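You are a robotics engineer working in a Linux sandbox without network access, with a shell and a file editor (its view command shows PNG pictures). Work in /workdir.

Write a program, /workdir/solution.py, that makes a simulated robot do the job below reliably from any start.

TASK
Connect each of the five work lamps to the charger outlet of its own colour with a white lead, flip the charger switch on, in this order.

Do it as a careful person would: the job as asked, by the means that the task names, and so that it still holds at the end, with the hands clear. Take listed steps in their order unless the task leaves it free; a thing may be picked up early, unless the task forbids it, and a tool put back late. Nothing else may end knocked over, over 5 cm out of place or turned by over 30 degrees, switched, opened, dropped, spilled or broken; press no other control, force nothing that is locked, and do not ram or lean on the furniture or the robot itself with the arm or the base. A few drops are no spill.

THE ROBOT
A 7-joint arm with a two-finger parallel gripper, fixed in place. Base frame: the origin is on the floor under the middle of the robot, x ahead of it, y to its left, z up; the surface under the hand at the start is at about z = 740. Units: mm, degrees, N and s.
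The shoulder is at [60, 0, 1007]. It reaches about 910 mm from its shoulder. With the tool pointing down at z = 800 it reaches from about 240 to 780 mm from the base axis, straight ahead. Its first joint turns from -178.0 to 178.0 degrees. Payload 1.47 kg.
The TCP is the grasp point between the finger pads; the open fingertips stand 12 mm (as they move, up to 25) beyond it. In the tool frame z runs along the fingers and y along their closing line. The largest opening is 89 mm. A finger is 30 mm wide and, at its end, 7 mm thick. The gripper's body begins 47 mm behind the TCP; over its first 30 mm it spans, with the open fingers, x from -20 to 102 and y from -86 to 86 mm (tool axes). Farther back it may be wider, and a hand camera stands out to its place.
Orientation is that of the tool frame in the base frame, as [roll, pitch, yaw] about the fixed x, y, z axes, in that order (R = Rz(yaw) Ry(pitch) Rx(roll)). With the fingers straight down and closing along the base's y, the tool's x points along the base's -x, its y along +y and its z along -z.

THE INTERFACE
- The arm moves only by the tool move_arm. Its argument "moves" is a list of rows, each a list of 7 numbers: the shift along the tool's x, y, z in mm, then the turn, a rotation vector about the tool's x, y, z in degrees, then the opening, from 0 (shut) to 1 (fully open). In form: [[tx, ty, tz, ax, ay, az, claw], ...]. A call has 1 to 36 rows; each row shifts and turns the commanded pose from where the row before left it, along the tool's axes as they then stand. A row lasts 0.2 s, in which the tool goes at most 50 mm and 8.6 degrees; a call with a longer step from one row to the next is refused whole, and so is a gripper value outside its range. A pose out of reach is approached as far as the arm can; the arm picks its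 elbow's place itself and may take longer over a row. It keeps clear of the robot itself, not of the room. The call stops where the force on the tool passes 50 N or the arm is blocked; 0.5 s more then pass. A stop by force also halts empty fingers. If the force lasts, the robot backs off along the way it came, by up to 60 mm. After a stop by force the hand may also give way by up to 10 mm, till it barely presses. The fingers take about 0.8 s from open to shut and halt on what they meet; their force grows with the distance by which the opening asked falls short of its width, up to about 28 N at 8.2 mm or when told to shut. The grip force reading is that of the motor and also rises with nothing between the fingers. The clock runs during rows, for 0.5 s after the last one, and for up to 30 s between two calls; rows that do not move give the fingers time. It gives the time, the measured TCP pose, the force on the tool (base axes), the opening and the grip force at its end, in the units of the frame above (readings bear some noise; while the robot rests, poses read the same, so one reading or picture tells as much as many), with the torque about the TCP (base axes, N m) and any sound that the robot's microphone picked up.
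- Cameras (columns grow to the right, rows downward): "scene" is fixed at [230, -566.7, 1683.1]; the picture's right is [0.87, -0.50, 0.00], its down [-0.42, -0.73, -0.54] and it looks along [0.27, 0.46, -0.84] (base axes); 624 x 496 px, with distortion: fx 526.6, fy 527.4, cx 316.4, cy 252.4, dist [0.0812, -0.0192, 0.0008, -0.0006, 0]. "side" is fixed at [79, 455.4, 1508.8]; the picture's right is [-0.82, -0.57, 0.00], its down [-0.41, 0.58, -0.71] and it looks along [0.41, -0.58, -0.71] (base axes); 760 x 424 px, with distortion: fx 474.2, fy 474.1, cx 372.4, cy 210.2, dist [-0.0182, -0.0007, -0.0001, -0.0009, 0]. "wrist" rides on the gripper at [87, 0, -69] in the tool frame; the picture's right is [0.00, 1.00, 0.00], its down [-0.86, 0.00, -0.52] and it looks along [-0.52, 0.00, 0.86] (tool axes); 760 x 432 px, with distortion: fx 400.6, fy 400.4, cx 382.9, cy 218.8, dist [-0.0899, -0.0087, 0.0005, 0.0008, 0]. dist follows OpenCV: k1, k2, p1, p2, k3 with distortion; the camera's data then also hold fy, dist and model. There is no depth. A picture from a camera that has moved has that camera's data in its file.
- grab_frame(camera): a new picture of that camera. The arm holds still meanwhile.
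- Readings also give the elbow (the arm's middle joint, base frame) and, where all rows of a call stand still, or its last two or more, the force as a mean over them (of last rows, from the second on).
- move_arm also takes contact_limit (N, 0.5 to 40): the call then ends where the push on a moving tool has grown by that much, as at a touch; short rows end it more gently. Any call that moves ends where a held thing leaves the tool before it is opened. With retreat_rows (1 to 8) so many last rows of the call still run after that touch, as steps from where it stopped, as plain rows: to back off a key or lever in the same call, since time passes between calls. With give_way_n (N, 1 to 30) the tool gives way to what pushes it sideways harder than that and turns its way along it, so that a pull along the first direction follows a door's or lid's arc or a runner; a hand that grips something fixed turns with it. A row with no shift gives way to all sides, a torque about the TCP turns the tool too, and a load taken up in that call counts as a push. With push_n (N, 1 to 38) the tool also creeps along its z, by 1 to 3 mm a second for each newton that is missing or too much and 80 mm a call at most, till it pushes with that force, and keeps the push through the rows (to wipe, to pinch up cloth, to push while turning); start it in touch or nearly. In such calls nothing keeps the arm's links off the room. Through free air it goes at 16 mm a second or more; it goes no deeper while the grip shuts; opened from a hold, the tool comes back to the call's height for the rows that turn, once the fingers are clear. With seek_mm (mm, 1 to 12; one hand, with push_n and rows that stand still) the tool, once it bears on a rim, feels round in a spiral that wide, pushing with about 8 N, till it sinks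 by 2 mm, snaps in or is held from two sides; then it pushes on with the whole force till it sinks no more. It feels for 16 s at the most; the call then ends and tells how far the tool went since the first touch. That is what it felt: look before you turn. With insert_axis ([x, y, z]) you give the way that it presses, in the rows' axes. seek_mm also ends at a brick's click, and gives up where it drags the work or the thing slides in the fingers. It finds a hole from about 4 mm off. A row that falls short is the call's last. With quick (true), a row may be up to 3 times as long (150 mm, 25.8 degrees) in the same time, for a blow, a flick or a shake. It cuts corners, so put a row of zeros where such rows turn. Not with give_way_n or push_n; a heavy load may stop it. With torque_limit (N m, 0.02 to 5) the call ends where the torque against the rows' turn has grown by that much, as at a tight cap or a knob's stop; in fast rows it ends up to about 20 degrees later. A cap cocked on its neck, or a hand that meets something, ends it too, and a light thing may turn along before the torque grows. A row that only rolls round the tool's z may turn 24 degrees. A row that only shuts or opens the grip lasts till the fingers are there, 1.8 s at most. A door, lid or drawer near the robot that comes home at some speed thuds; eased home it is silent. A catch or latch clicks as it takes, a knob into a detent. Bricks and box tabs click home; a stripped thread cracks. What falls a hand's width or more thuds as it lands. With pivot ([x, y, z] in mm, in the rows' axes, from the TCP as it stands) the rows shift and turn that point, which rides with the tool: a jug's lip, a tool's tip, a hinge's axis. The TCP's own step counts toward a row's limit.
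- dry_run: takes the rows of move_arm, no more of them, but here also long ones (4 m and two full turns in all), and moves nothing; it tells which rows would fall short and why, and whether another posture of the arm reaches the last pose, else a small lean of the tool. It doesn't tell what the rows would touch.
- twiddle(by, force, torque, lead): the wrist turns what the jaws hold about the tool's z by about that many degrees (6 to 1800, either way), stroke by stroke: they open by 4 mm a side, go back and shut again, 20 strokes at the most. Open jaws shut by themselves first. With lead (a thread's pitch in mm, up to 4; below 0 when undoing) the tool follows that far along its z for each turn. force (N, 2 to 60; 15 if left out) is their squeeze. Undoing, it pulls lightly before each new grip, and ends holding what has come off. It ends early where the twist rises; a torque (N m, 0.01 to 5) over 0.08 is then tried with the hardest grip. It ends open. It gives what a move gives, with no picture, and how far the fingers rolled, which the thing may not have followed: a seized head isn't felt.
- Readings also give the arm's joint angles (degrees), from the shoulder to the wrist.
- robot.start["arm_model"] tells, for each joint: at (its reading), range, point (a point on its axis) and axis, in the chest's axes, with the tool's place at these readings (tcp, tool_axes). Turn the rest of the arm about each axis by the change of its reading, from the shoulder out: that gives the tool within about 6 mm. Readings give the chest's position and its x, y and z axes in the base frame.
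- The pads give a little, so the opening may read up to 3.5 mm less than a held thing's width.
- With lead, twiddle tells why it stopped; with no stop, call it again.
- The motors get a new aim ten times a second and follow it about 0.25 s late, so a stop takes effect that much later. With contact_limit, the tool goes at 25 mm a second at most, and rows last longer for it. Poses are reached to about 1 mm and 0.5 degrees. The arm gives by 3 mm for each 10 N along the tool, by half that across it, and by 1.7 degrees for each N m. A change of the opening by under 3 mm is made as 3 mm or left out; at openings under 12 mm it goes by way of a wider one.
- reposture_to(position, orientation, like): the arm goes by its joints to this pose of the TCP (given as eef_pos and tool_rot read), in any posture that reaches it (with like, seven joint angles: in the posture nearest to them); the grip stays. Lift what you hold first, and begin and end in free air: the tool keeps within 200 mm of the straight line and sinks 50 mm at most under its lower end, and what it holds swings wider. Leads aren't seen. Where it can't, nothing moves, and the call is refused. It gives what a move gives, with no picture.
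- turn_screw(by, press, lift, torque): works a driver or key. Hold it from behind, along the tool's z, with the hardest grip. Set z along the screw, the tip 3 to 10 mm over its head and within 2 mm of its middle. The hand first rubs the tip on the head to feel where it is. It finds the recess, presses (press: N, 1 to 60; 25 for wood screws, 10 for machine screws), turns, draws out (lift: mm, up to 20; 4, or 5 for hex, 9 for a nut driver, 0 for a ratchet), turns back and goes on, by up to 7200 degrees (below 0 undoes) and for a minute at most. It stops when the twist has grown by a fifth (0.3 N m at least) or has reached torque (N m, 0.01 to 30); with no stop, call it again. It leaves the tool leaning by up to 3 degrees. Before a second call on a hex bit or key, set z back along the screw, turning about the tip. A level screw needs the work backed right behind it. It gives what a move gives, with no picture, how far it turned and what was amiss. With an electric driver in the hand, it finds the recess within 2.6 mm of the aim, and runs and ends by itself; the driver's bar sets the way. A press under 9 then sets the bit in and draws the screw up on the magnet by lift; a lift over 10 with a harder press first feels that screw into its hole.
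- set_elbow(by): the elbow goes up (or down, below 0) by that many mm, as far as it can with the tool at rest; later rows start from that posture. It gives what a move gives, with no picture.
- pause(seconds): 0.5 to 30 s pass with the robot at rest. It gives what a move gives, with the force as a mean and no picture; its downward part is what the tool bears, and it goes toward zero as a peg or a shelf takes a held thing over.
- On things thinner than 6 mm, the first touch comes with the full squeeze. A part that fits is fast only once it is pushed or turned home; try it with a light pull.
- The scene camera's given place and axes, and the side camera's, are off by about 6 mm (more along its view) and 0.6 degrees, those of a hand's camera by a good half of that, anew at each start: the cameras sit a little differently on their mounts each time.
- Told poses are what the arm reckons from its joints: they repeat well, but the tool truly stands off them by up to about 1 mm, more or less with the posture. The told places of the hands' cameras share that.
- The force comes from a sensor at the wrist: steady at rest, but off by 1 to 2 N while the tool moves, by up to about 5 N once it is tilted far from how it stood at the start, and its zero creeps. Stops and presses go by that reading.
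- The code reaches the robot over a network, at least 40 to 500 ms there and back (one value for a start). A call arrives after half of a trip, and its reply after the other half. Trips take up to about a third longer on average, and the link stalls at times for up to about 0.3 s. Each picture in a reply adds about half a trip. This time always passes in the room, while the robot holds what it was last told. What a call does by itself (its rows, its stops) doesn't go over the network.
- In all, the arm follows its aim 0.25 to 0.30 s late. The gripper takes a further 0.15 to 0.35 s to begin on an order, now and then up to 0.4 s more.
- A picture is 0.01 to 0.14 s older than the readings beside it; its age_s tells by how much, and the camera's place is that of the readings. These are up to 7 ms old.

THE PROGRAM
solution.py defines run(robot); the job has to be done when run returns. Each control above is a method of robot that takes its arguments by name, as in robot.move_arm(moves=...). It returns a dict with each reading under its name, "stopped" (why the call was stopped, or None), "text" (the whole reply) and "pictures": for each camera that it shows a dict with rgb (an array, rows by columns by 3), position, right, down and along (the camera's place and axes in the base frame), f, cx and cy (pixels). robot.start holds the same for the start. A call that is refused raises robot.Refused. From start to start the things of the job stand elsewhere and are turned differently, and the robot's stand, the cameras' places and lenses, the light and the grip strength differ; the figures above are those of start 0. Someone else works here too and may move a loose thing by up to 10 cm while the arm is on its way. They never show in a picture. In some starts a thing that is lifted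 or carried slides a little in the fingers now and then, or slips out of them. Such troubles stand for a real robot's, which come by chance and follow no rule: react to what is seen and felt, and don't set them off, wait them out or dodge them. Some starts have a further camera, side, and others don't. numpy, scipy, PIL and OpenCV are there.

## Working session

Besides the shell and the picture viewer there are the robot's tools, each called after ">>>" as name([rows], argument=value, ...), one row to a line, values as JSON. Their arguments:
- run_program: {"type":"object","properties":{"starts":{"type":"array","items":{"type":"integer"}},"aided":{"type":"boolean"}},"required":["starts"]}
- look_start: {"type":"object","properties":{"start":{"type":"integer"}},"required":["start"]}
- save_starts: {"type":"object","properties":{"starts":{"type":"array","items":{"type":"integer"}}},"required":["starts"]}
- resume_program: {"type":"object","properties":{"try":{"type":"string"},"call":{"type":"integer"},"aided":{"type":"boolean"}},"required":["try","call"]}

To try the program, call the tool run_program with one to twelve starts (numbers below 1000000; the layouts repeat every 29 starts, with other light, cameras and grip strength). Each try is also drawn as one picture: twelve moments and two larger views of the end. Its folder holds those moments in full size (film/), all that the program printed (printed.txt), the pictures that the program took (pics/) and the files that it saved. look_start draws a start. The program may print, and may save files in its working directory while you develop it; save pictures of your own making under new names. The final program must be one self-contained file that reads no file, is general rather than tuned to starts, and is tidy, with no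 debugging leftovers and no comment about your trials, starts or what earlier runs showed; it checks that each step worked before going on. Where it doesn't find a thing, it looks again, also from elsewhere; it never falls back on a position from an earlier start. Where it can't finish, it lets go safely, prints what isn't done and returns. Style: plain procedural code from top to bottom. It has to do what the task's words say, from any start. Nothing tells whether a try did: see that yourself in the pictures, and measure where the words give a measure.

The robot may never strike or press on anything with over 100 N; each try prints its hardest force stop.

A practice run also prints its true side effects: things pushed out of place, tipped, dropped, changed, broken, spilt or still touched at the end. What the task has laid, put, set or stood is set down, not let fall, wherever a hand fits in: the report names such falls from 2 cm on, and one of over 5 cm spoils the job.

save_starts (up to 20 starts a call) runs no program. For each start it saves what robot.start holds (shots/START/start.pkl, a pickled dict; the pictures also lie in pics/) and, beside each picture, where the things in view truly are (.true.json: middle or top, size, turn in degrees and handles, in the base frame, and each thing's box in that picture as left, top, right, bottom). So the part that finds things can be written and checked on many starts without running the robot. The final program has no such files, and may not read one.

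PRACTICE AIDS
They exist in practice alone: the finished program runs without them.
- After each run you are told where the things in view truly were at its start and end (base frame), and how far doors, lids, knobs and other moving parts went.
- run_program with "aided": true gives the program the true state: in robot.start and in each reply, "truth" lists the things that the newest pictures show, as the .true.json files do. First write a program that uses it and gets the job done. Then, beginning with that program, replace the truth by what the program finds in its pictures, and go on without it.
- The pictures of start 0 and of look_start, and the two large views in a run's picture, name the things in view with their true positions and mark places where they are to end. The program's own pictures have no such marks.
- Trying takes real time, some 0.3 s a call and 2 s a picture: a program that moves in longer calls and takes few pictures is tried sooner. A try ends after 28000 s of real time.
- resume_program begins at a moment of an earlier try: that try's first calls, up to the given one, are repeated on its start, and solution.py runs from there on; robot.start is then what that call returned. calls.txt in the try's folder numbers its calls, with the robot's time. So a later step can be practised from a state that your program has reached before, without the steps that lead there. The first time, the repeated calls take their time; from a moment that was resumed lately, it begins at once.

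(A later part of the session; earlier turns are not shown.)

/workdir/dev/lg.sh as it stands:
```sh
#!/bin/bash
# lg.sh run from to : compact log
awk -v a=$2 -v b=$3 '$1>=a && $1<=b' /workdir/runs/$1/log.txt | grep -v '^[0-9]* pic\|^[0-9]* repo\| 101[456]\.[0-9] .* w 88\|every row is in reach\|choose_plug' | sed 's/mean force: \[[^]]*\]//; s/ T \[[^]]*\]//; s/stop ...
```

>>> run_program(starts=[87,89,92,94,95,96,97,99,101,103,104,106])

```text
start 87: the program ran to its end; ended at 899 s after 439 calls; force stops 0; side effects: none; picture: runs/016_start87/film.png
truly, at the start (base frame, mm): charging lead middle [438.0, 249.0, 742.0]; charging plug middle [464.0, 123.0, 746.0], turned -84.0 degrees; charging plug middle [505.0, 139.0, 746.0], turned -56.0 degrees; charging lead middle [640.0, 249.0, 742.0]; charging plug middle [589.0, 141.0, 746.0], turned 12.0 degrees; charging plug middle [627.0, 118.0, 746.0], turned 74.0 degrees; charging lead middle [543.0, -88.0, 742.0]; charging plug middle [580.0, 36.0, 746.0], turned -108.0 degrees; charging plug middle [619.0, 16.0, 746.0], turned -127.0 degrees; charging lead middle [555.0, -328.0, 742.0]; charging plug middle [573.0, -232.0, 746.0], turned -163.0 degrees; charging plug middle [615.0, -217.0, 746.0], turned 57.0 degrees; charging lead middle [567.0, -473.0, 742.0]; charging plug middle [561.0, -345.0, 746.0], turned -172.0 degrees; charging plug middle [605.0, -350.0, 746.0], turned -107.0 degrees; charger switch middle [739.0, -176.0, 818.0], slid to 0.0 (shut 0.0, open 14.0)
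truly, at the end (base frame, mm): charging lead middle [560.0, 78.0, 760.0]; charging plug middle [661.0, -70.0, 776.0], turned -171.0 degrees; charging plug middle [659.0, 227.0, 776.0], turned 117.0 degrees; charging lead middle [546.0, 49.0, 756.0]; charging plug middle [662.0, -27.0, 776.0], turned 176.0 degrees; charging plug middle [662.0, 150.0, 776.0], turned 16.0 degrees; charging lead middle [550.0, -44.0, 756.0]; charging plug middle [662.0, 71.0, 776.0], turned -2.0 degrees; charging plug middle [661.0, -159.0, 776.0], turned 61.0 degrees; charging lead middle [569.0, -211.0, 758.0]; charging plug middle [662.0, -300.0, 776.0], turned 32.0 degrees; charging plug middle [662.0, -115.0, 776.0], turned 156.0 degrees; charging lead middle [542.0, -296.0, 756.0]; charging plug middle [662.0, -203.0, 776.0], turned 170.0 degrees; charging plug middle [659.0, -380.0, 776.0], turned -6.0 degrees; charger switch middle [739.0, -190.0, 818.0], slid to 14.0 (shut 0.0, open 14.0)
truly, parts that move: charger switch slides from 0 (shut) to 14 (open) mm: 0 at the start, 0 to 14 on the way, 14 at the end
Done: all five lamps are connected and the charger is on.
40:pL 77:draw_o 77:pO! 103:draw_o 103:pO! 132:pO 161:oL 190:oO 219:rL 244:rO! 273:rO 302:yL 331:yO 360:bO 387:draw_o 387:bL! 416:bL 439:switch real 3347s r-160/70 o-204/-380 y-72/230 b-28/150 p-116/-300

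start 89: the program ran to its end; ended at 754 s after 372 calls; force stops 0; side effects: none; picture: runs/016_start89/film.png
truly, at the start (base frame, mm): charging lead middle [424.0, 131.0, 742.0]; charging plug middle [424.0, 2.0, 746.0], turned -95.0 degrees; charging plug middle [467.0, 9.0, 746.0], turned -67.0 degrees; charging lead middle [632.0, 193.0, 742.0]; charging plug middle [585.0, 75.0, 746.0], turned -89.0 degrees; charging plug middle [627.0, 64.0, 746.0], turned 57.0 degrees; charging lead middle [517.0, -246.0, 742.0]; charging plug middle [434.0, -148.0, 746.0], turned -51.0 degrees; charging plug middle [472.0, -126.0, 746.0], turned -69.0 degrees; charging lead middle [434.0, -387.0, 742.0]; charging plug middle [430.0, -258.0, 746.0], turned -89.0 degrees; charging plug middle [473.0, -264.0, 746.0], turned -108.0 degrees; charging lead middle [585.0, -452.0, 742.0]; charging plug middle [584.0, -323.0, 746.0], turned -91.0 degrees; charging plug middle [627.0, -330.0, 746.0], turned -109.0 degrees; charger switch middle [739.0, -176.0, 818.0], slid to 0.0 (shut 0.0, open 14.0)
truly, at the end (base frame, mm): charging lead middle [544.0, 64.0, 756.0]; charging plug middle [662.0, -27.0, 776.0], turned -164.0 degrees; charging plug middle [662.0, 150.0, 776.0], turned 109.0 degrees; charging lead middle [571.0, 78.0, 758.0]; charging plug middle [662.0, -71.0, 776.0], turned 131.0 degrees; charging plug middle [662.0, 230.0, 776.0], turned 104.0 degrees; charging lead middle [550.0, -46.0, 757.0]; charging plug middle [663.0, 70.0, 776.0], turned 179.0 degrees; charging plug middle [662.0, -159.0, 776.0], turned 43.0 degrees; charging lead middle [542.0, -293.0, 756.0]; charging plug middle [662.0, -203.0, 776.0], turned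 -82.0 degrees; charging plug middle [660.0, -379.0, 776.0], turned 41.0 degrees; charging lead middle [552.0, -190.0, 757.0]; charging plug middle [662.0, -115.0, 777.0], turned -173.0 degrees; charging plug middle [660.0, -299.0, 776.0], turned -26.0 degrees; charger switch middle [739.0, -190.0, 818.0], slid to 14.0 (shut 0.0, open 14.0)
truly, parts that move: charger switch slides from 0 (shut) to 14 (open) mm: 0 at the start, 0 to 14 on the way, 14 at the end
Done: all five lamps are connected and the charger is on.
40:yL 64:lay_do 64:yO! 93:yO 122:bL 151:bO 180:rO 209:rL 238:pL 262:lay_do 262:pO! 291:pO 320:oL 349:oO 372:switch real 2966s r-157/72 o-201/-378 y-69/231 b-25/151 p-113/-298

start 92: the program ran to its end; ended at 799 s after 410 calls; force stops 0; side effects: none; picture: runs/016_start92/film.png
truly, at the start (base frame, mm): charging lead middle [428.0, 249.0, 742.0]; charging plug middle [434.0, 121.0, 746.0], turned -92.0 degrees; charging plug middle [477.0, 130.0, 746.0], turned -64.0 degrees; charging lead middle [633.0, 314.0, 742.0]; charging plug middle [604.0, 189.0, 746.0], turned -108.0 degrees; charging plug middle [647.0, 186.0, 746.0], turned -81.0 degrees; charging lead middle [572.0, -112.0, 742.0]; charging plug middle [545.0, -11.0, 746.0], turned -168.0 degrees; charging plug middle [579.0, 17.0, 746.0], turned 92.0 degrees; charging lead middle [384.0, -308.0, 742.0]; charging plug middle [423.0, -185.0, 746.0], turned -109.0 degrees; charging plug middle [462.0, -206.0, 746.0], turned -127.0 degrees; charging lead middle [625.0, -316.0, 742.0]; charging plug middle [587.0, -200.0, 746.0], turned 137.0 degrees; charging plug middle [628.0, -184.0, 746.0], turned 102.0 degrees; charger switch middle [739.0,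 -126.0, 818.0], slid to 0.0 (shut 0.0, open 14.0)
truly, at the end (base frame, mm): charging lead middle [564.0, 130.0, 759.0]; charging plug middle [662.0, -21.0, 776.0], turned 95.0 degrees; charging plug middle [662.0, 280.0, 776.0], turned 88.0 degrees; charging lead middle [543.0, 109.0, 754.0]; charging plug middle [662.0, 23.0, 776.0], turned 162.0 degrees; charging plug middle [660.0, 200.0, 776.0], turned -176.0 degrees; charging lead middle [554.0, 12.0, 754.0]; charging plug middle [662.0, 120.0, 776.0], turned 144.0 degrees; charging plug middle [662.0, -109.0, 776.0], turned -4.0 degrees; charging lead middle [544.0, -160.0, 756.0]; charging plug middle [662.0, -65.0, 775.0], turned -2.0 degrees; charging plug middle [663.0, -250.0, 776.0], turned 90.0 degrees; charging lead middle [543.0, -228.0, 757.0]; charging plug middle [662.0, -153.0, 776.0], turned 179.0 degrees; charging plug middle [659.0, -330.0, 776.0], turned 56.0 degrees; charger switch middle [739.0, -140.0, 818.0], slid to 14.0 (shut 0.0, open 14.0)
truly, parts that move: charger switch slides from 0 (shut) to 14 (open) mm: 0 at the start, 0 to 14 on the way, 14 at the end
Done: all five lamps are connected and the charger is on.
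40:rO 64:lay_do 64:rL! 93:rL 123:pL 152:pO 188:draw_o 188:oL! 218:yL 247:yO 276:oO 305:oL 334:bO 358:draw_o 358:bL! 387:bL 410:switch real 2974s r-107/122 o-151/-327 y-19/281 b25/202 p-63/-248

start 94: the program ran to its end; ended at 956 s after 459 calls; force stops 0; side effects: none; picture: runs/016_start94/film.png
truly, at the start (base frame, mm): charging lead middle [455.0, 131.0, 742.0]; charging plug middle [389.0, 21.0, 746.0], turned -126.0 degrees; charging plug middle [430.0, 5.0, 746.0], turned -98.0 degrees; charging lead middle [610.0, 301.0, 742.0]; charging plug middle [554.0, 194.0, 746.0], turned -53.0 degrees; charging plug middle [591.0, 171.0, 746.0], turned 70.0 degrees; charging lead middle [518.0, -11.0, 742.0]; charging plug middle [501.0, 117.0, 746.0], turned -84.0 degrees; charging plug middle [545.0, 115.0, 746.0], turned -102.0 degrees; charging lead middle [539.0, -287.0, 742.0]; charging plug middle [567.0, -185.0, 746.0], turned -148.0 degrees; charging plug middle [611.0, -180.0, 746.0], turned 27.0 degrees; charging lead middle [610.0, -384.0, 742.0]; charging plug middle [575.0, -260.0, 746.0], turned 95.0 degrees; charging plug middle [618.0, -255.0, 746.0], turned -106.0 degrees; charger switch middle [739.0, -126.0, 818.0], slid to 0.0 (shut 0.0, open 14.0)
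truly, at the end (base frame, mm): charging lead middle [543.0, 114.0, 757.0]; charging plug middle [662.0, 23.0, 775.0], turned -177.0 degrees; charging plug middle [663.0, 200.0, 776.0], turned 83.0 degrees; charging lead middle [564.0, 125.0, 758.0]; charging plug middle [662.0, -21.0, 776.0], turned -17.0 degrees; charging plug middle [660.0, 280.0, 776.0], turned 79.0 degrees; charging lead middle [551.0, 4.0, 755.0]; charging plug middle [663.0, 120.0, 776.0], turned 164.0 degrees; charging plug middle [662.0, -109.0, 776.0], turned 123.0 degrees; charging lead middle [549.0, -230.0, 754.0]; charging plug middle [661.0, -153.0, 776.0], turned -70.0 degrees; charging plug middle [648.0, -329.0, 776.0], turned 7.0 degrees; charging lead middle [571.0, -184.0, 755.0]; charging plug middle [662.0, -250.0, 776.0], turned 116.0 degrees; charging plug middle [661.0, -65.0, 777.0], turned -179.0 degrees; charger switch middle [739.0, -140.0, 818.0], slid to 14.0 (shut 0.0, open 14.0)
truly, parts that move: charger switch slides from 0 (shut) to 14 (open) mm: 0 at the start, 0 to 14 on the way, 14 at the end
Done: all five lamps are connected and the charger is on.
40:oL 64:lay_do 64:oO! 93:oO 117:lay_do 117:pL! 144:lay_do 144:pO! 191:rO 220:rL 249:yL 278:yO 307:bL 336:bO 362:draw_o 362:pL! 407:pL 436:pO 459:switch real 3459s r-108/122 o-152/-328 y-20/281 b24/202 p-64/-249

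start 95: the program ran to its end; ended at 719 s after 377 calls; force stops 0; side effects: none; picture: runs/016_start95/film.png
truly, at the start (base frame, mm): charging lead middle [461.0, 57.0, 742.0]; charging plug middle [413.0, -63.0, 746.0], turned -117.0 degrees; charging plug middle [456.0, -72.0, 746.0], turned -89.0 degrees; charging lead middle [583.0, 143.0, 742.0]; charging plug middle [586.0, 14.0, 746.0], turned -94.0 degrees; charging plug middle [629.0, 22.0, 746.0], turned -66.0 degrees; charging lead middle [541.0, -189.0, 742.0]; charging plug middle [565.0, -62.0, 746.0], turned -102.0 degrees; charging plug middle [606.0, -78.0, 746.0], turned -120.0 degrees; charging lead middle [540.0, -570.0, 742.0]; charging plug middle [524.0, -442.0, 746.0], turned -84.0 degrees; charging plug middle [568.0, -445.0, 746.0], turned -103.0 degrees; charging lead middle [617.0, -441.0, 742.0]; charging plug middle [587.0, -315.0, 746.0], turned -78.0 degrees; charging plug middle [631.0, -312.0, 746.0], turned -96.0 degrees; charger switch middle [739.0, -226.0, 818.0], slid to 0.0 (shut 0.0, open 14.0)
truly, at the end (base frame, mm): charging lead middle [551.0, -91.0, 757.0]; charging plug middle [662.0, -209.0, 776.0], turned 178.0 degrees; charging plug middle [663.0, 20.0, 776.0], turned 165.0 degrees; charging lead middle [580.0, 34.0, 760.0]; charging plug middle [662.0, -121.0, 776.0], turned 29.0 degrees; charging plug middle [663.0, 180.0, 776.0], turned 85.0 degrees; charging lead middle [554.0, 39.0, 752.0]; charging plug middle [663.0, 100.0, 776.0], turned -44.0 degrees; charging plug middle [662.0, -77.0, 776.0], turned 17.0 degrees; charging lead middle [543.0, -347.0, 756.0]; charging plug middle [662.0, -253.0, 776.0], turned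 -12.0 degrees; charging plug middle [662.0, -431.0, 776.0], turned -86.0 degrees; charging lead middle [546.0, -268.0, 754.0]; charging plug middle [662.0, -165.0, 776.0], turned 25.0 degrees; charging plug middle [662.0, -350.0, 776.0], turned 89.0 degrees; charger switch middle [739.0, -240.0, 818.0], slid to 14.0 (shut 0.0, open 14.0)
truly, parts that move: charger switch slides from 0 (shut) to 14 (open) mm: 0 at the start, 0 to 14 on the way, 14 at the end
Done: all five lamps are connected and the charger is on.
40:bL 69:bO 98:yL 122:lay_do 122:yO! 151:yO 180:pL 209:pO 238:rL 263:lay_do 263:rO! 292:rO 322:oL 354:oO 377:switch real 2762s r-208/22 o-252/-429 y-120/182 b-76/102 p-164/-348

start 96: the program ran to its end; ended at 1101 s after 551 calls; force stops 0; side effects: none; picture: runs/016_start96/film.png
truly, at the start (base frame, mm): charging lead middle [404.0, 123.0, 742.0]; charging plug middle [368.0, 0.0, 746.0], turned -112.0 degrees; charging plug middle [412.0, -5.0, 746.0], turned -84.0 degrees; charging lead middle [552.0, 191.0, 742.0]; charging plug middle [527.0, 65.0, 746.0], turned -107.0 degrees; charging plug middle [571.0, 63.0, 746.0], turned -79.0 degrees; charging lead middle [504.0, -155.0, 742.0]; charging plug middle [446.0, -37.0, 746.0], turned 103.0 degrees; charging plug middle [489.0, -33.0, 746.0], turned -143.0 degrees; charging lead middle [401.0, -346.0, 742.0]; charging plug middle [437.0, -222.0, 746.0], turned -108.0 degrees; charging plug middle [477.0, -242.0, 746.0], turned -126.0 degrees; charging lead middle [587.0, -503.0, 742.0]; charging plug middle [570.0, -375.0, 746.0], turned -84.0 degrees; charging plug middle [614.0, -377.0, 746.0], turned -103.0 degrees; charger switch middle [739.0,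 -176.0, 818.0], slid to 0.0 (shut 0.0, open 14.0)
truly, at the end (base frame, mm): charging lead middle [404.0, 123.0, 742.0]; charging plug middle [368.0, 0.0, 746.0], turned -112.0 degrees; charging plug middle [412.0, -5.0, 746.0], turned -84.0 degrees; charging lead middle [564.0, 90.0, 771.0]; charging plug middle [661.0, -71.0, 776.0], turned -178.0 degrees; charging plug middle [642.0, 226.0, 776.0], turned -74.0 degrees; charging lead middle [504.0, -155.0, 742.0]; charging plug middle [446.0, -37.0, 746.0], turned 103.0 degrees; charging plug middle [489.0, -33.0, 746.0], turned -143.0 degrees; charging lead middle [401.0, -346.0, 742.0]; charging plug middle [437.0, -222.0, 746.0], turned -108.0 degrees; charging plug middle [477.0, -242.0, 746.0], turned -126.0 degrees; charging lead middle [587.0, -503.0, 742.0]; charging plug middle [570.0, -375.0, 746.0], turned -84.0 degrees; charging plug middle [614.0, -377.0, 746.0], turned -103.0 degrees; charger switch middle [739.0, -176.0, 818.0], slid to 0.0 (shut 0.0, open 14.0)
truly, parts that move: charger switch slides from 0 (shut) to 14 (open) mm: 0 at the start, 0 to 0 on the way, 0 at the end
Not done: these lamps aren't connected, so the charger stays off: red, orange, yellow, blue, purple
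44:lay_do 44:yL! 88:return 126:draw_o 126:yL! 158:draw_o 158:yL! 187:yO 221:draw_o 221:yL! 256:lay_do 256:yL! 300:return 335:draw_o 335:yL! 371:draw_o 371:yL! 407:draw_o 407:yL! 443:draw_o 443:yL! 479:draw_o 479:yL! 515:draw_o 515:yL! 551:draw_o 551:yL! real 3462s r-157/72 o-201/-378 y-69/231 b-25/152 p-113/-298

start 97: the program ran to its end; ended at 723 s after 352 calls; force stops 0; side effects: none; picture: runs/016_start97/film.png
truly, at the start (base frame, mm): charging lead middle [487.0, 148.0, 742.0]; charging plug middle [418.0, 40.0, 746.0], turned -128.0 degrees; charging plug middle [459.0, 23.0, 746.0], turned -100.0 degrees; charging lead middle [568.0, 249.0, 742.0]; charging plug middle [568.0, 121.0, 746.0], turned -95.0 degrees; charging plug middle [611.0, 128.0, 746.0], turned -67.0 degrees; charging lead middle [572.0, -173.0, 742.0]; charging plug middle [527.0, -52.0, 746.0], turned -71.0 degrees; charging plug middle [570.0, -44.0, 746.0], turned -89.0 degrees; charging lead middle [347.0, -307.0, 742.0]; charging plug middle [377.0, -182.0, 746.0], turned -105.0 degrees; charging plug middle [418.0, -200.0, 746.0], turned -123.0 degrees; charging lead middle [557.0, -507.0, 742.0]; charging plug middle [590.0, -383.0, 746.0], turned -106.0 degrees; charging plug middle [630.0, -401.0, 746.0], turned -125.0 degrees; charger switch middle [739.0, -176.0, 818.0], slid to 0.0 (shut 0.0, open 14.0)
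truly, at the end (base frame, mm): charging lead middle [543.0, 64.0, 757.0]; charging plug middle [662.0, -27.0, 776.0], turned 81.0 degrees; charging plug middle [662.0, 151.0, 776.0], turned 127.0 degrees; charging lead middle [566.0, 79.0, 758.0]; charging plug middle [662.0, -71.0, 776.0], turned 31.0 degrees; charging plug middle [662.0, 231.0, 776.0], turned 97.0 degrees; charging lead middle [552.0, -46.0, 755.0]; charging plug middle [662.0, 70.0, 776.0], turned -162.0 degrees; charging plug middle [662.0, -159.0, 776.0], turned 61.0 degrees; charging lead middle [542.0, -209.0, 758.0]; charging plug middle [662.0, -115.0, 776.0], turned 171.0 degrees; charging plug middle [659.0, -299.0, 776.0], turned 88.0 degrees; charging lead middle [543.0, -291.0, 756.0]; charging plug middle [662.0, -203.0, 776.0], turned -14.0 degrees; charging plug middle [662.0, -380.0, 776.0], turned 100.0 degrees; charger switch middle [739.0, -190.0, 818.0], slid to 14.0 (shut 0.0, open 14.0)
truly, parts that move: charger switch slides from 0 (shut) to 14 (open) mm: 0 at the start, 0 to 14 on the way, 14 at the end
Done: all five lamps are connected and the charger is on.
40:rO 64:lay_do 64:rL! 93:rL 122:yL 151:yO 180:oO 209:oL 241:bL 270:bO 299:pL 329:pO 352:switch real 2516s r-158/71 o-202/-378 y-70/230 b-26/151 p-114/-298

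start 99: the program ran to its end; ended at 1106 s after 554 calls; force stops 0; side effects: none; picture: runs/016_start99/film.png
truly, at the start (base frame, mm): charging lead middle [466.0, 214.0, 742.0]; charging plug middle [427.0, 91.0, 746.0], turned -113.0 degrees; charging plug middle [470.0, 85.0, 746.0], turned -85.0 degrees; charging lead middle [629.0, 249.0, 742.0]; charging plug middle [603.0, 130.0, 746.0], turned 40.0 degrees; charging plug middle [645.0, 118.0, 746.0], turned 85.0 degrees; charging lead middle [588.0, -229.0, 742.0]; charging plug middle [536.0, -111.0, 746.0], turned -68.0 degrees; charging plug middle [579.0, -100.0, 746.0], turned -86.0 degrees; charging lead middle [497.0, -413.0, 743.0]; charging plug middle [430.0, -303.0, 746.0], turned -149.0 degrees; charging plug middle [470.0, -286.0, 746.0], turned -177.0 degrees; charging lead middle [534.0, -487.0, 743.0]; charging plug middle [562.0, -362.0, 746.0], turned -110.0 degrees; charging plug middle [603.0, -378.0, 746.0], turned 112.0 degrees; charger switch middle [739.0, -176.0, 818.0], slid to 0.0 (shut 0.0, open 14.0)
truly, at the end (base frame, mm): charging lead middle [561.0, 78.0, 761.0]; charging plug middle [661.0, -70.0, 776.0], turned -117.0 degrees; charging plug middle [660.0, 228.0, 776.0], turned 157.0 degrees; charging lead middle [545.0, 51.0, 755.0]; charging plug middle [662.0, -27.0, 776.0], turned 155.0 degrees; charging plug middle [662.0, 150.0, 776.0], turned 156.0 degrees; charging lead middle [552.0, -50.0, 754.0]; charging plug middle [663.0, 70.0, 776.0], turned -14.0 degrees; charging plug middle [662.0, -159.0, 776.0], turned 27.0 degrees; charging lead middle [557.0, -249.0, 759.0]; charging plug middle [662.0, -115.0, 776.0], turned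 -75.0 degrees; charging plug middle [662.0, -301.0, 776.0], turned 151.0 degrees; charging lead middle [507.0, -323.0, 772.0]; charging plug middle [525.0, -314.0, 746.0], turned 170.0 degrees; charging plug middle [656.0, -378.0, 777.0], turned -172.0 degrees; charger switch middle [739.0, -176.0, 818.0], slid to 0.0 (shut 0.0, open 14.0)
truly, parts that move: charger switch slides from 0 (shut) to 14 (open) mm: 0 at the start, 0 to 0 on the way, 0 at the end
Not done: these lamps aren't connected, so the charger stays off: orange
40:rO 64:lay_do 64:rL! 93:rL 122:pL 151:pO 180:oL 207:lay_do 207:oO! 236:yL 265:yO 294:bO 321:draw_o 321:bL! 350:bL 390:draw_o 440:lay_do 440:oO! 469:draw_o 521:draw_o 538:draw_o 554:draw_o real 4157s r-157/72 o-201/-377 y-69/229 b-25/151 p-113/-298

start 101: the program ran to its end; ended at 841 s after 353 calls; force stops 0; side effects: none; picture: runs/016_start101/film.png
truly, at the start (base frame, mm): charging lead middle [448.0, 190.0, 743.0]; charging plug middle [405.0, 72.0, 746.0], turned -155.0 degrees; charging plug middle [446.0, 58.0, 746.0], turned 153.0 degrees; charging lead middle [511.0, 206.0, 743.0]; charging plug middle [557.0, 86.0, 746.0], turned -118.0 degrees; charging plug middle [595.0, 108.0, 746.0], turned 18.0 degrees; charging lead middle [479.0, -171.0, 742.0]; charging plug middle [470.0, -42.0, 746.0], turned -87.0 degrees; charging plug middle [514.0, -47.0, 746.0], turned -106.0 degrees; charging lead middle [337.0, -305.0, 742.0]; charging plug middle [374.0, -182.0, 746.0], turned -108.0 degrees; charging plug middle [413.0, -202.0, 746.0], turned -126.0 degrees; charging lead middle [547.0, -421.0, 742.0]; charging plug middle [585.0, -298.0, 746.0], turned -109.0 degrees; charging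 plug middle [624.0, -318.0, 746.0], turned -127.0 degrees; charger switch middle [739.0, -176.0, 818.0], slid to 0.0 (shut 0.0, open 14.0)
truly, at the end (base frame, mm): charging lead middle [545.0, 70.0, 753.0]; charging plug middle [662.0, -27.0, 776.0], turned -97.0 degrees; charging plug middle [662.0, 150.0, 776.0], turned 7.0 degrees; charging lead middle [564.0, 80.0, 756.0]; charging plug middle [662.0, -71.0, 776.0], turned -48.0 degrees; charging plug middle [660.0, 229.0, 776.0], turned 119.0 degrees; charging lead middle [549.0, -45.0, 757.0]; charging plug middle [661.0, 70.0, 776.0], turned -15.0 degrees; charging plug middle [662.0, -159.0, 776.0], turned 58.0 degrees; charging lead middle [544.0, -211.0, 757.0]; charging plug middle [662.0, -115.0, 776.0], turned 175.0 degrees; charging plug middle [662.0, -301.0, 776.0], turned 44.0 degrees; charging lead middle [544.0, -296.0, 755.0]; charging plug middle [662.0, -203.0, 776.0], turned 97.0 degrees; charging plug middle [663.0, -380.0, 776.0], turned 29.0 degrees; charger switch middle [739.0, -190.0, 818.0], slid to 14.0 (shut 0.0, open 14.0)
truly, parts that move: charger switch slides from 0 (shut) to 14 (open) mm: 0 at the start, 0 to 14 on the way, 14 at the end
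Done: all five lamps are connected and the charger is on.
40:oL 67:lay_do 67:oO! 96:oO 125:yL 154:yO 183:bL 212:bO 241:rO 271:rL 300:pL 330:pO 353:switch real 2881s r-159/71 o-203/-379 y-71/230 b-27/151 p-115/-299

start 103: the program ran to its end; ended at 670 s after 353 calls; force stops 0; side effects: none; picture: runs/016_start103/film.png
truly, at the start (base frame, mm): charging lead middle [565.0, 136.0, 742.0]; charging plug middle [586.0, 10.0, 746.0], turned -86.0 degrees; charging plug middle [628.0, 24.0, 746.0], turned -58.0 degrees; charging lead middle [482.0, 181.0, 742.0]; charging plug middle [456.0, 54.0, 746.0], turned -107.0 degrees; charging plug middle [500.0, 53.0, 746.0], turned -79.0 degrees; charging lead middle [453.0, -204.0, 742.0]; charging plug middle [421.0, -80.0, 746.0], turned -77.0 degrees; charging plug middle [465.0, -76.0, 746.0], turned -95.0 degrees; charging lead middle [550.0, -507.0, 742.0]; charging plug middle [519.0, -382.0, 746.0], turned -76.0 degrees; charging plug middle [563.0, -378.0, 746.0], turned 104.0 degrees; charging lead middle [602.0, -318.0, 743.0]; charging plug middle [600.0, -201.0, 746.0], turned 170.0 degrees; charging plug middle [643.0, -192.0, 746.0], turned 164.0 degrees; charger switch middle [739.0, -176.0, 818.0], slid to 0.0 (shut 0.0, open 14.0)
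truly, at the end (base frame, mm): charging lead middle [544.0, 60.0, 754.0]; charging plug middle [662.0, -27.0, 776.0], turned 133.0 degrees; charging plug middle [662.0, 151.0, 776.0], turned 22.0 degrees; charging lead middle [565.0, 80.0, 759.0]; charging plug middle [662.0, -71.0, 776.0], turned -176.0 degrees; charging plug middle [662.0, 231.0, 776.0], turned 119.0 degrees; charging lead middle [550.0, -46.0, 757.0]; charging plug middle [663.0, 70.0, 776.0], turned -166.0 degrees; charging plug middle [662.0, -159.0, 776.0], turned 7.0 degrees; charging lead middle [544.0, -297.0, 756.0]; charging plug middle [662.0, -203.0, 776.0], turned 161.0 degrees; charging plug middle [663.0, -380.0, 776.0], turned 111.0 degrees; charging lead middle [548.0, -219.0, 754.0]; charging plug middle [662.0, -115.0, 776.0], turned -50.0 degrees; charging plug middle [663.0, -300.0, 776.0], turned 145.0 degrees; charger switch middle [739.0, -190.0, 818.0], slid to 14.0 (shut 0.0, open 14.0)
truly, parts that move: charger switch slides from 0 (shut) to 14 (open) mm: 0 at the start, 0 to 14 on the way, 14 at the end
Done: all five lamps are connected and the charger is on.
40:pO 64:draw_o 64:pL! 93:pL 122:yL 151:yO 180:bO 209:bL 239:rO 269:rL 298:oL 330:oO 353:switch real 2729s r-156/74 o-200/-376 y-68/233 b-24/153 p-112/-296

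start 104: the program ran to its end; ended at 1481 s after 766 calls; force stops 0; side effects: ch blue tipped; picture: runs/016_start104/film.png
truly, at the start (base frame, mm): charging lead middle [422.0, 45.0, 742.0]; charging plug middle [397.0, -81.0, 746.0], turned -106.0 degrees; charging plug middle [441.0, -82.0, 746.0], turned -78.0 degrees; charging lead middle [601.0, 130.0, 742.0]; charging plug middle [578.0, 3.0, 746.0], turned -105.0 degrees; charging plug middle [622.0, 3.0, 746.0], turned -77.0 degrees; charging lead middle [576.0, -182.0, 742.0]; charging plug middle [489.0, -87.0, 746.0], turned -49.0 degrees; charging plug middle [527.0, -63.0, 746.0], turned -68.0 degrees; charging lead middle [489.0, -348.0, 742.0]; charging plug middle [395.0, -260.0, 746.0], turned -44.0 degrees; charging plug middle [430.0, -234.0, 746.0], turned -63.0 degrees; charging lead middle [643.0, -457.0, 742.0]; charging plug middle [603.0, -335.0, 746.0], turned -73.0 degrees; charging plug middle [647.0, -328.0, 746.0], turned -92.0 degrees; charger switch middle [739.0, -226.0, 818.0], slid to 0.0 (shut 0.0, open 14.0)
truly, at the end (base frame, mm): charging lead middle [504.0, -213.0, 828.0]; charging plug middle [660.0, -77.0, 776.0], turned -112.0 degrees; charging plug middle [408.0, -309.0, 846.0], turned 83.0 degrees; charging lead middle [559.0, 42.0, 759.0]; charging plug middle [661.0, -120.0, 776.0], turned 134.0 degrees; charging plug middle [648.0, 178.0, 776.0], turned 110.0 degrees; charging lead middle [553.0, -92.0, 757.0]; charging plug middle [663.0, 20.0, 776.0], turned 72.0 degrees; charging plug middle [662.0, -208.0, 776.0], turned 53.0 degrees; charging lead middle [545.0, -262.0, 755.0]; charging plug middle [662.0, -165.0,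 776.0], turned 157.0 degrees; charging plug middle [660.0, -350.0, 776.0], turned 45.0 degrees; charging lead middle [547.0, -351.0, 754.0]; charging plug middle [662.0, -253.0, 776.0], turned 17.0 degrees; charging plug middle [662.0, -429.0, 776.0], turned -85.0 degrees; charger switch middle [739.0, -226.0, 818.0], slid to 0.0 (shut 0.0, open 14.0)
truly, parts that move: charger switch slides from 0 (shut) to 14 (open) mm: 0 at the start, 0 to 0 on the way, 0 at the end
Not done: these lamps aren't connected, so the charger stays off: blue
40:oO 66:draw_o 66:oL! 96:oL 128:yL 157:yO 186:rO 215:rL 249:lay_do 249:bL! 293:return 328:pL 357:pO 387:bO 421:draw_o 421:bL! 489:draw_o 489:bL! 521:draw_o 521:bL! 665:draw_o 716:draw_o 766:draw_o real 4985s r-207/22 o-251/-426 y-119/180 p-163/-347

start 106: the program ran to its end; ended at 1070 s after 481 calls; force stops 0; side effects: none; picture: runs/016_start106/film.png
truly, at the start (base frame, mm): charging lead middle [414.0, 114.0, 742.0]; charging plug middle [416.0, -15.0, 746.0], turned -94.0 degrees; charging plug middle [460.0, -7.0, 746.0], turned -66.0 degrees; charging lead middle [629.0, 203.0, 742.0]; charging plug middle [588.0, 89.0, 746.0], turned -30.0 degrees; charging plug middle [628.0, 71.0, 746.0], turned 78.0 degrees; charging lead middle [535.0, -221.0, 742.0]; charging plug middle [543.0, -130.0, 746.0], turned -177.0 degrees; charging plug middle [583.0, -111.0, 746.0], turned -160.0 degrees; charging lead middle [470.0, -440.0, 742.0]; charging plug middle [462.0, -312.0, 746.0], turned -76.0 degrees; charging plug middle [506.0, -317.0, 746.0], turned 84.0 degrees; charging lead middle [661.0, -453.0, 742.0]; charging plug middle [591.0, -345.0, 746.0], turned -58.0 degrees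; charging plug middle [631.0, -327.0, 746.0], turned -77.0 degrees; charger switch middle [739.0, -176.0, 818.0], slid to 0.0 (shut 0.0, open 14.0)
truly, at the end (base frame, mm): charging lead middle [566.0, 83.0, 757.0]; charging plug middle [662.0, -71.0, 776.0], turned -144.0 degrees; charging plug middle [662.0, 230.0, 776.0], turned -103.0 degrees; charging lead middle [559.0, 91.0, 753.0]; charging plug middle [662.0, -27.0, 776.0], turned -147.0 degrees; charging plug middle [662.0, 151.0, 776.0], turned 109.0 degrees; charging lead middle [580.0, -44.0, 760.0]; charging plug middle [662.0, -159.0, 776.0], turned 172.0 degrees; charging plug middle [662.0, 70.0, 776.0], turned 170.0 degrees; charging lead middle [543.0, -210.0, 756.0]; charging plug middle [662.0, -115.0, 776.0], turned -63.0 degrees; charging plug middle [660.0, -299.0, 776.0], turned -6.0 degrees; charging lead middle [544.0, -298.0, 756.0]; charging plug middle [662.0, -203.0, 776.0], turned 42.0 degrees; charging plug middle [661.0, -380.0, 777.0], turned 143.0 degrees; charger switch middle [739.0, -190.0, 818.0], slid to 14.0 (shut 0.0, open 14.0)
truly, parts that move: charger switch slides from 0 (shut) to 14 (open) mm: 0 at the start, 0 to 14 on the way, 14 at the end
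Done: all five lamps are connected and the charger is on.
40:return 66:return 103:yL 127:lay_do 127:yO! 156:yO 185:bO 209:lay_do 209:bL! 238:bL 267:rL 314:rO 338:lay_do 338:pL! 367:pL 396:pO 425:oO 455:oL 481:switch real 3928s r-157/72 o-201/-377 y-69/231 b-25/153 p-113/-298
```

```bash
cd /workdir
bash dev/lg.sh 016_start96 24 130 200
```

```text
24 find_leads -> [L([<438.0 -221.9 h63.0 s0.94> <477.0 -241.4 h64.5 s0.94>] None c2 t182) L([<614.0 -376.9 h87.0 s0.95> <570.0 -375.4 h87.0 s0.94>] None c3 t-180) L([<412.0 -3.9 h-96.0 s0.92> <368.0 1
26 find_again [. <571.0 65.1 h-91.5 s0.94>] -> <571.5 65.1 h-91.5 s0.93>
26 plug_is_free True
28 move 4 t49 [571.6 71.5 831.5 88.4 -0. 0. ] F [-0.5, -0.1, -0.3] w 29.9 j3 2 j7 -80 e 1267 
29 find_again [. <571.5 65.1 h-91.5 s0.93>] -> <571.0 63.1 h-91.5 s0.92>
31 move 2 t51 [571.3 69.2 811.6 88.4 -0. 0. ] F [-0.8, 0.1, -0.4] w 21.9 j3 2 j7 -80 e 1262 
32 move 3 {'contact_limit': 4} t54 [570.8 69.2 766.3 88.4 -0. 0. ] F [0.0, -0.3, -0.2] w 21.9 j3 2 j7 -80 e 1246 
33 move 2 t55 [570.7 69.2 766.4 88.4 -0. 0. ] F [-0.3, -0.2, 0.0] w 12.1 j3 2 j7 -80 e 1246 
33 take -> 12.1
34 move 18 {'contact_limit': 7} t66 [611.1 230.7 796.1 180.3 0.2 -0.1] F [0.0, -0.2, -0.5] w 12.1 j3 21 j7 -147 e 1207 
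35 move 2 {'contact_limit': 7} t67 [628.9 230.8 796.3 180.3 0.2 -0.1] F [0.1, 0.2, -0.6] w 12.1 j3 21 j7 -148 e 1196 
36 find_hole [. <675.1 231.1 h0.1>] -> <673.8 231.4 h0.1 s0.95>
36 measure_held_plug -> [[-29. 0. 20.4] 0.0]
37 move 3 t69 [643.3 231.6 796.1 180.3 0.2 -0.1] F [0.0, 0.3, -0.5] w 12.1 j3 20 j7 -149 e 1185 
38 move 8 {'contact_limit': 22} t71 [653.7 231.3 796.8 180.2 0.5 0.1] F [-1.3, -0.6, 1.4] w 12.1 j3 20 j7 -149 e 1176 stopped in row 7: limit
39 move 5 {'push_n': 30} t88 [653.7 230.8 806.7 180.6 1.1 -1.4] F [-6.1, 2.9, -5.3] w 12.1 j3 22 j7 -151 e 1179 | the tool went since the first touch: [0.0, -0.5, 10.0]
40 move 5 t90 [628.6 228.3 810. 180.1 0.7 -1.1] F [-0.1, 0.3, -4.5] w 12.1 j3 23 j7 -149 e 1201 
40 push_home [[yellow lamp] [-29. 0. 20.4] 180.1 -0.0] -> False
41 move 19 {'contact_limit': 7} t92 [617.8 225.2 817.8 180.3 -0. -1.1] F [-0.5, 1.5, -4.8] w 12.1 j3 23 j7 -149 e 1213 stopped in row 3: limit
42 move 3 {'contact_limit': 4} t93 [618.1 225.1 815.5 180.3 -0. -1.2] F [3.4, 3.7, -7.7] w 12.1 j3 23 j7 -149 e 1212 stopped in row 1: limit
43 move 2 t95 [618.1 225.2 816. 180.4 0.1 -1.4] F [-1.1, 1.1, 0.2] w 21.9 j3 23 j7 -149 e 1212 
44 move 6 {'contact_limit': 6} t102 [615.1 223.6 956.8 180.4 -0. -1.4] F [0.0, 0.3, -0.6] w 21.9 j3 27 j7 -152 e 1245 
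44 lay_down [<571.0 65.1 h-91.5 s0.94> 180.1] -> None
44 plug_in [<571.0 65.1 h-91.5 s0.94> [yellow lamp]] -> False
52 move 5 t116 [ 357.3 -344.7 1015. -0. 31.1 -0.2] F [-0.5, 0.8, -1.0] w 88.7 j3 -62 j7 -41 e 1248 
57 lamp_in_place [[. . . . . .] <674.9 -113.5 h0.1 s0.94> yellow <675.1 231.1 h0.3 s0.46>] -> False
63 find_lamp [[. . .] <674.9 -113.5 h0.1 s0.94> red] -> <675.5 72.0 h0.5 s0.67>
63 find_lamp [[. . .] <674.9 -113.5 h0.1 s0.94> orange] -> <676.3 -378.3 h0.1 s0.78>
63 find_lamp [[. . .] <674.9 -113.5 h0.1 s0.94> yellow] -> <632.7 232.0 h-0.2 s0.59>
63 find_lamp [[. . .] <674.9 -113.5 h0.1 s0.94> blue] -> <675.1 151.7 h0.7 s0.79>
63 find_lamp [[. . .] <674.9 -113.5 h0.1 s0.94> purple] -> <676.4 -298.3 h-0.1 s0.76>
75 find_leads -> [L([<527.2 70.0 h-93.0 s0.94> <615.2 235.0 h1.5 s0.81>] None c6 t-86) L([<411.7 -4.0 h-96.0 s0.91> <367.7 1.0 h-97.5 s0.92>] None c2 t180) L([<476.7 -241.5 h64.5 s0.95> <437.7 -222.0 
78 move 5 t156 [629.6 301.5 975. 0.1 31.1 -0.2] F [-0.2, 0.7, -0.6] w 88.7 j3 36 j7 61 e 1266 
79 find_lamp [[. .] <674.9 -113.5 h0.1 s0.94> yellow] -> <632.5 231.2 h0.4 s0.56>
80 move 4 t159 [696.4 230.8 962.9 0.3 35. 0.1] F [-0.1, 1.0, -1.0] w 76.8 j3 34 j7 56 e 1253 
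81 move 3 t160 [695.7 231.7 917.5 0.3 35. 0. ] F [-0.1, 0.9, -1.0] w 76.8 j3 29 j7 62 e 1242 
82 move 3 {'contact_limit': 8} t163 [696. 231.3 873.4 0.3 35. 0.1] F [-0.2, 1.2, -0.9] w 76.8 j3 25 j7 69 e 1228 
83 move 2 t165 [695.9 231.5 873.5 0.3 35.1 0.1] F [-0.7, 1.1, -0.6] w 63.9 j3 25 j7 69 e 1228 
84 move 16 t169 [733.3 231.3 919.3 0.3 35.1 0.1] F [-0.1, 1.0, -6.4] w 63.9 j3 29 j7 58 e 1221 
85 move 2 t170 [733.2 231.2 919.6 0.3 35.1 0.1] F [-0.1, 0.9, -6.5] w 63.9 j3 29 j7 58 e 1221 
86 move 3 {'contact_limit': 10} t173 [733.4 231.5 873.6 0.3 35.2 0. ] F [-0.5, 0.4, 2.1] w 63.9 j3 24 j7 63 e 1206 
86 lower_into_slot [345.0] -> True
87 move 2 t175 [733.3 232.3 874.4 0.3 35.2 0. ] F [-0.1, 3.0, 0.1] w 75.7 j3 24 j7 63 e 1207 
88 move 3 t176 [733.1 231.5 954.9 0.3 35.1 0. ] F [-0.1, 1.0, -1.3] w 75.7 j3 30 j7 53 e 1231 
88 return_lamp [yellow 345.0] -> None
95 find_lamp [[. . .] <674.9 -113.5 h0.1 s0.94> red] -> <675.5 72.0 h0.3 s0.68>
95 find_lamp [[. . .] <674.9 -113.5 h0.1 s0.94> orange] -> <676.3 -378.1 h0.0 s0.77>
95 find_lamp [[. . .] <674.9 -113.5 h0.1 s0.94> yellow] -> <670.6 230.9 h0.9 s0.42>
95 find_lamp [[. . .] <674.9 -113.5 h0.1 s0.94> blue] -> <675.0 151.5 h0.6 s0.79>
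95 find_lamp [[. . .] <674.9 -113.5 h0.1 s0.94> purple] -> <676.4 -298.5 h-0.1 s0.76>
107 find_leads -> [L([<368.3 0.9 h-96.0 s0.92> <411.8 -4.1 h-97.5 s0.92>] None c3 t-182) L([<476.8 -241.6 h64.5 s0.95> <437.8 -222.1 h63.0 s0.95>] None c3 t-180) L([<489.8 -32.1 h96.0 s0.95> <445.8 -3
109 find_again [. <653.3 234.9 h1.5 s0.77>] -> <652.8 231.9 h1.5 s0.91>
109 plug_is_free True
111 move 4 t222 [647.2 232.1 831.6 181.4 0.2 0.1] F [0.0, 0.4, -0.1] w 29.6 j3 21 j7 -150 e 1194 
112 find_again [. <652.8 231.9 h1.5 s0.91>] -> None
113 move 4 t224 [647.1 232.1 954.3 181.4 0.1 0.1] F [0.2, 0.5, -0.1] w 29.6 j3 24 j7 -152 e 1218 
115 move 2 t231 [615.3 234.9 944.9 0.2 31.2 -0.2] F [0.0, 1.0, -0.8] w 88.7 j3 29 j7 56 e 1282 
116 find_again [. <653.3 234.9 h1.5 s0.77>] -> <652.8 231.9 h1.5 s0.91>
116 find_hold -> [<610.0 229.3 h5.5> 43.0]
118 move 4 t235 [610. 229.3 830.3 5.4 -0. 0.1] F [0.0, 0.5, -0.2] w 29.6 j3 -1 j7 17 e 1226 
119 move 2 t237 [610. 229.6 810.6 5.4 -0. 0.1] F [-0.3, 0.4, -0.4] w 14.8 j3 -1 j7 17 e 1220 
120 move 3 {'contact_limit': 4} t240 [609.6 229.3 766.2 5.4 -0. 0.1] F [-0.2, 0.4, -0.4] w 14.8 j3 0 j7 17 e 1203 
121 move 2 t241 [609.7 229.3 765.8 5.4 -0. 0.1] F [-0.3, -0.1, -0.2] w 2.0 j3 0 j7 17 e 1203 
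121 take -> 2.0
122 move 11 {'contact_limit': 4} t244 [607. 228.5 809.9 5.7 -0.2 0.1] F [-2.4, 0.3, 0.1] w 2.0 j3 0 j7 17 e 1221 stopped in row 4: limit
123 move 2 t245 [609.7 229.5 810.4 5.7 0.4 0.1] F [-4.1, 0.3, 1.7] w 2.0 j3 0 j7 17 e 1220 
124 move 2 {'contact_limit': 4} t248 [609.8 228.6 767.8 5.7 0.2 0.1] F [-2.9, 0.3, -1.1] w 2.0 j3 0 j7 17 e 1204 
125 move 2 t249 [610.6 228.9 768.5 5.7 0.2 0.1] F [0.0, 0.3, -0.3] w 21.9 j3 0 j7 17 e 1204 
126 move 7 {'contact_limit': 6} t257 [612.9 229.1 955.3 5.7 0.3 0.1] F [0.0, 0.1, -0.4] w 21.9 j3 0 j7 17 e 1249 
126 draw_out [<653.3 234.9 h1.5 s0.77> .] -> None
126 plug_in [<653.3 234.9 h1.5 s0.77> [yellow lamp]] -> False
130 move 8 t264 [ 526.6 -74.5 1015. 0. 31.2 -0.1] F [0.0, 0.9, -0.8] w 88.7 j3 -38 j7 4 e 1289 
```

View /workdir/runs/016_start96/film.png

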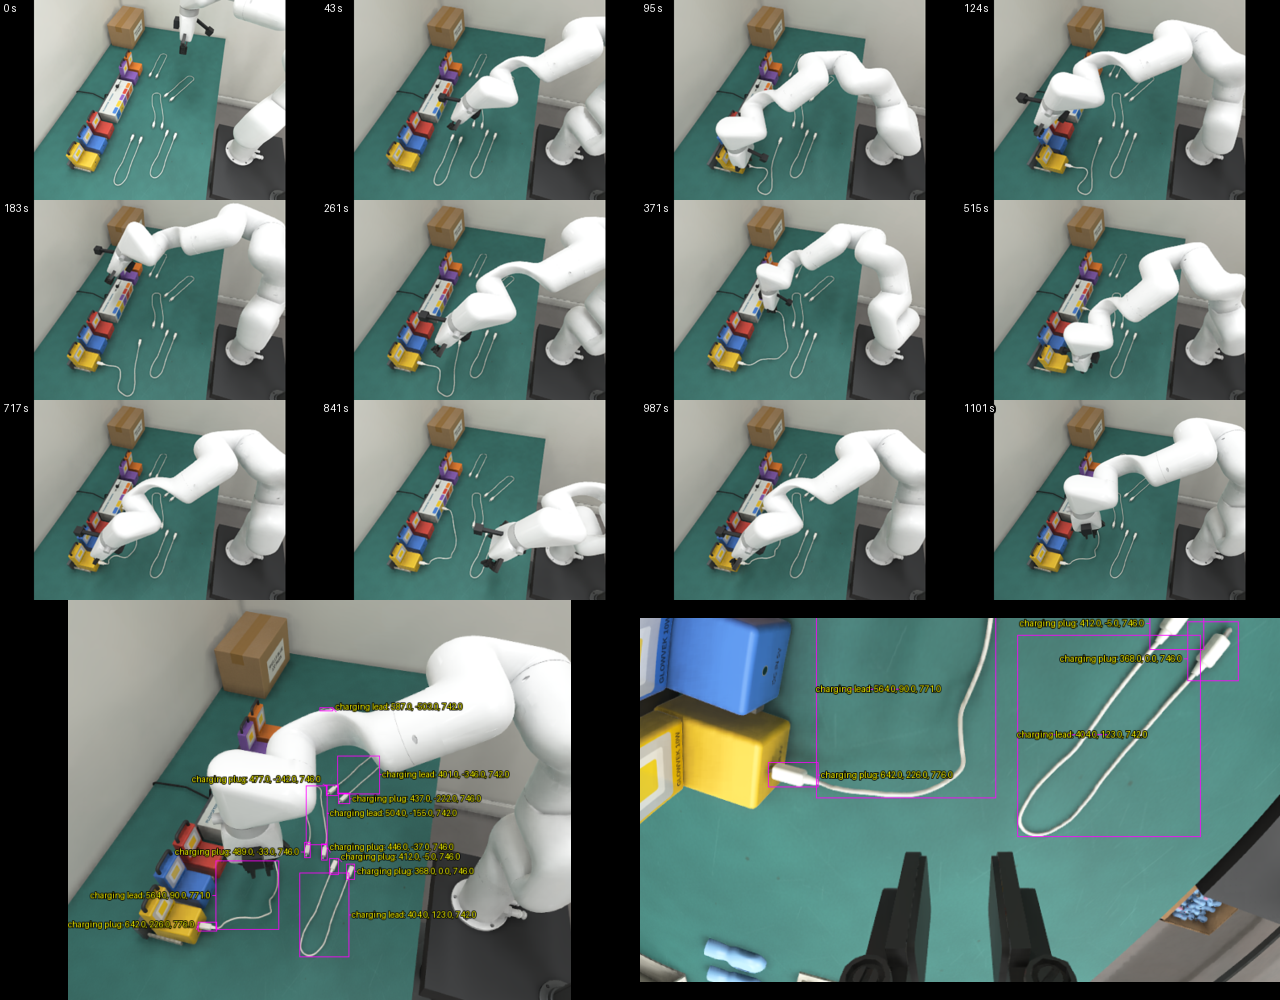

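```bash
cd /workdir; cp solution.py dev/old2/solution_v3.py; cat > solution.py <<'E'
import numpy as np
def run(robot):
    print(robot.start['eef_pos'], robot.start['tool_rot'])
    for k in range(24):
        step = 4.0 if k == 0 else 1.0
        r = robot.move_arm(moves=[[-step,0,0,0,0,0,0],[0]*7,[0]*7])
        print(k, r['eef_pos'], r['tool_rot'], r['force'], r['ft_torque'], r['width'], r['gripper_force'], [l for l in r['text'].split('\n') if 'heard' in l or 'stopped' in l])
        if k in (8, 14) or 'snap' in r['text']: robot.grab_frame(camera='wrist')
        if 'snap' in r['text'] or r['stopped'] or abs(r['force'][0]) > 44: break
    robot.grab_frame(camera='wrist')
E
grep -h "push_n" runs/016*/log.txt | cut -c1-200; grep -c push_n runs/016*/log.txt
```

```text
244 move 5 {'push_n': 30} t513 [653.7  98.7 801.3 180.3   0.9  -4.1] F [-7.6, 1.4, -2.7] T [0.04, 0.23, 0.03] w 12.2 j3 18 j7 -167 e 1208 mean force: [-7.86, 0.78, -0.4] | the tool went since the firs
101 move 5 {'push_n': 30} t214 [660.4 229.7 798.2 180.    6.6  -1.4] F [-2.3, -0.9, -0.5] T [0.02, -0.06, -0.02] w 12.0 j3 17 j7 -155 e 1153 mean force: [-10.16, -0.83, 2.4] | the tool went since the 
453 move 5 {'push_n': 30} t1017 [ 655.9 -381.3  797.4 -178.9    2.7   -1.7] F [-14.6, 4.6, 2.2] T [0.04, 0.18, 0.09] w 12.0 j3 -45 j7 137 e 1038 mean force: [-11.88, 4.56, 2.25] | out of reach, approa
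121 move 5 {'push_n': 30} t246 [ 660.9 -250.   797.4 -180.5    5.8   -3.8] F [-1.9, -0.1, 0.3] T [0.1, 0.05, 0.01] w 12.0 j3 -8 j7 153 e 1141 mean force: [-8.59, -0.01, 1.12] | the tool went since the
216 move 5 {'push_n': 30} t441 [659.  281.9 797.6 180.    5.8   1.3] F [-1.6, -1.1, 0.4] T [0.1, 0.04, -0.02] w 12.0 j3 13 j7 -151 e 1131 mean force: [-11.75, -1.86, 2.14] | the tool went since the fi
39 move 5 {'push_n': 30} t88 [653.7 230.8 806.7 180.6   1.1  -1.4] F [-6.1, 2.9, -5.3] T [-0.02, 0.32, 0.08] w 12.1 j3 22 j7 -151 e 1179 mean force: [-8.17, -0.11, -0.05] | the tool went since the fir
runs/016_start101/log.txt:0
runs/016_start103/log.txt:0
runs/016_start104/log.txt:1
runs/016_start106/log.txt:2
runs/016_start87/log.txt:0
runs/016_start89/log.txt:0
runs/016_start92/log.txt:2
runs/016_start94/log.txt:0
runs/016_start95/log.txt:0
runs/016_start96/log.txt:1
runs/016_start97/log.txt:0
runs/016_start99/log.txt:0
```

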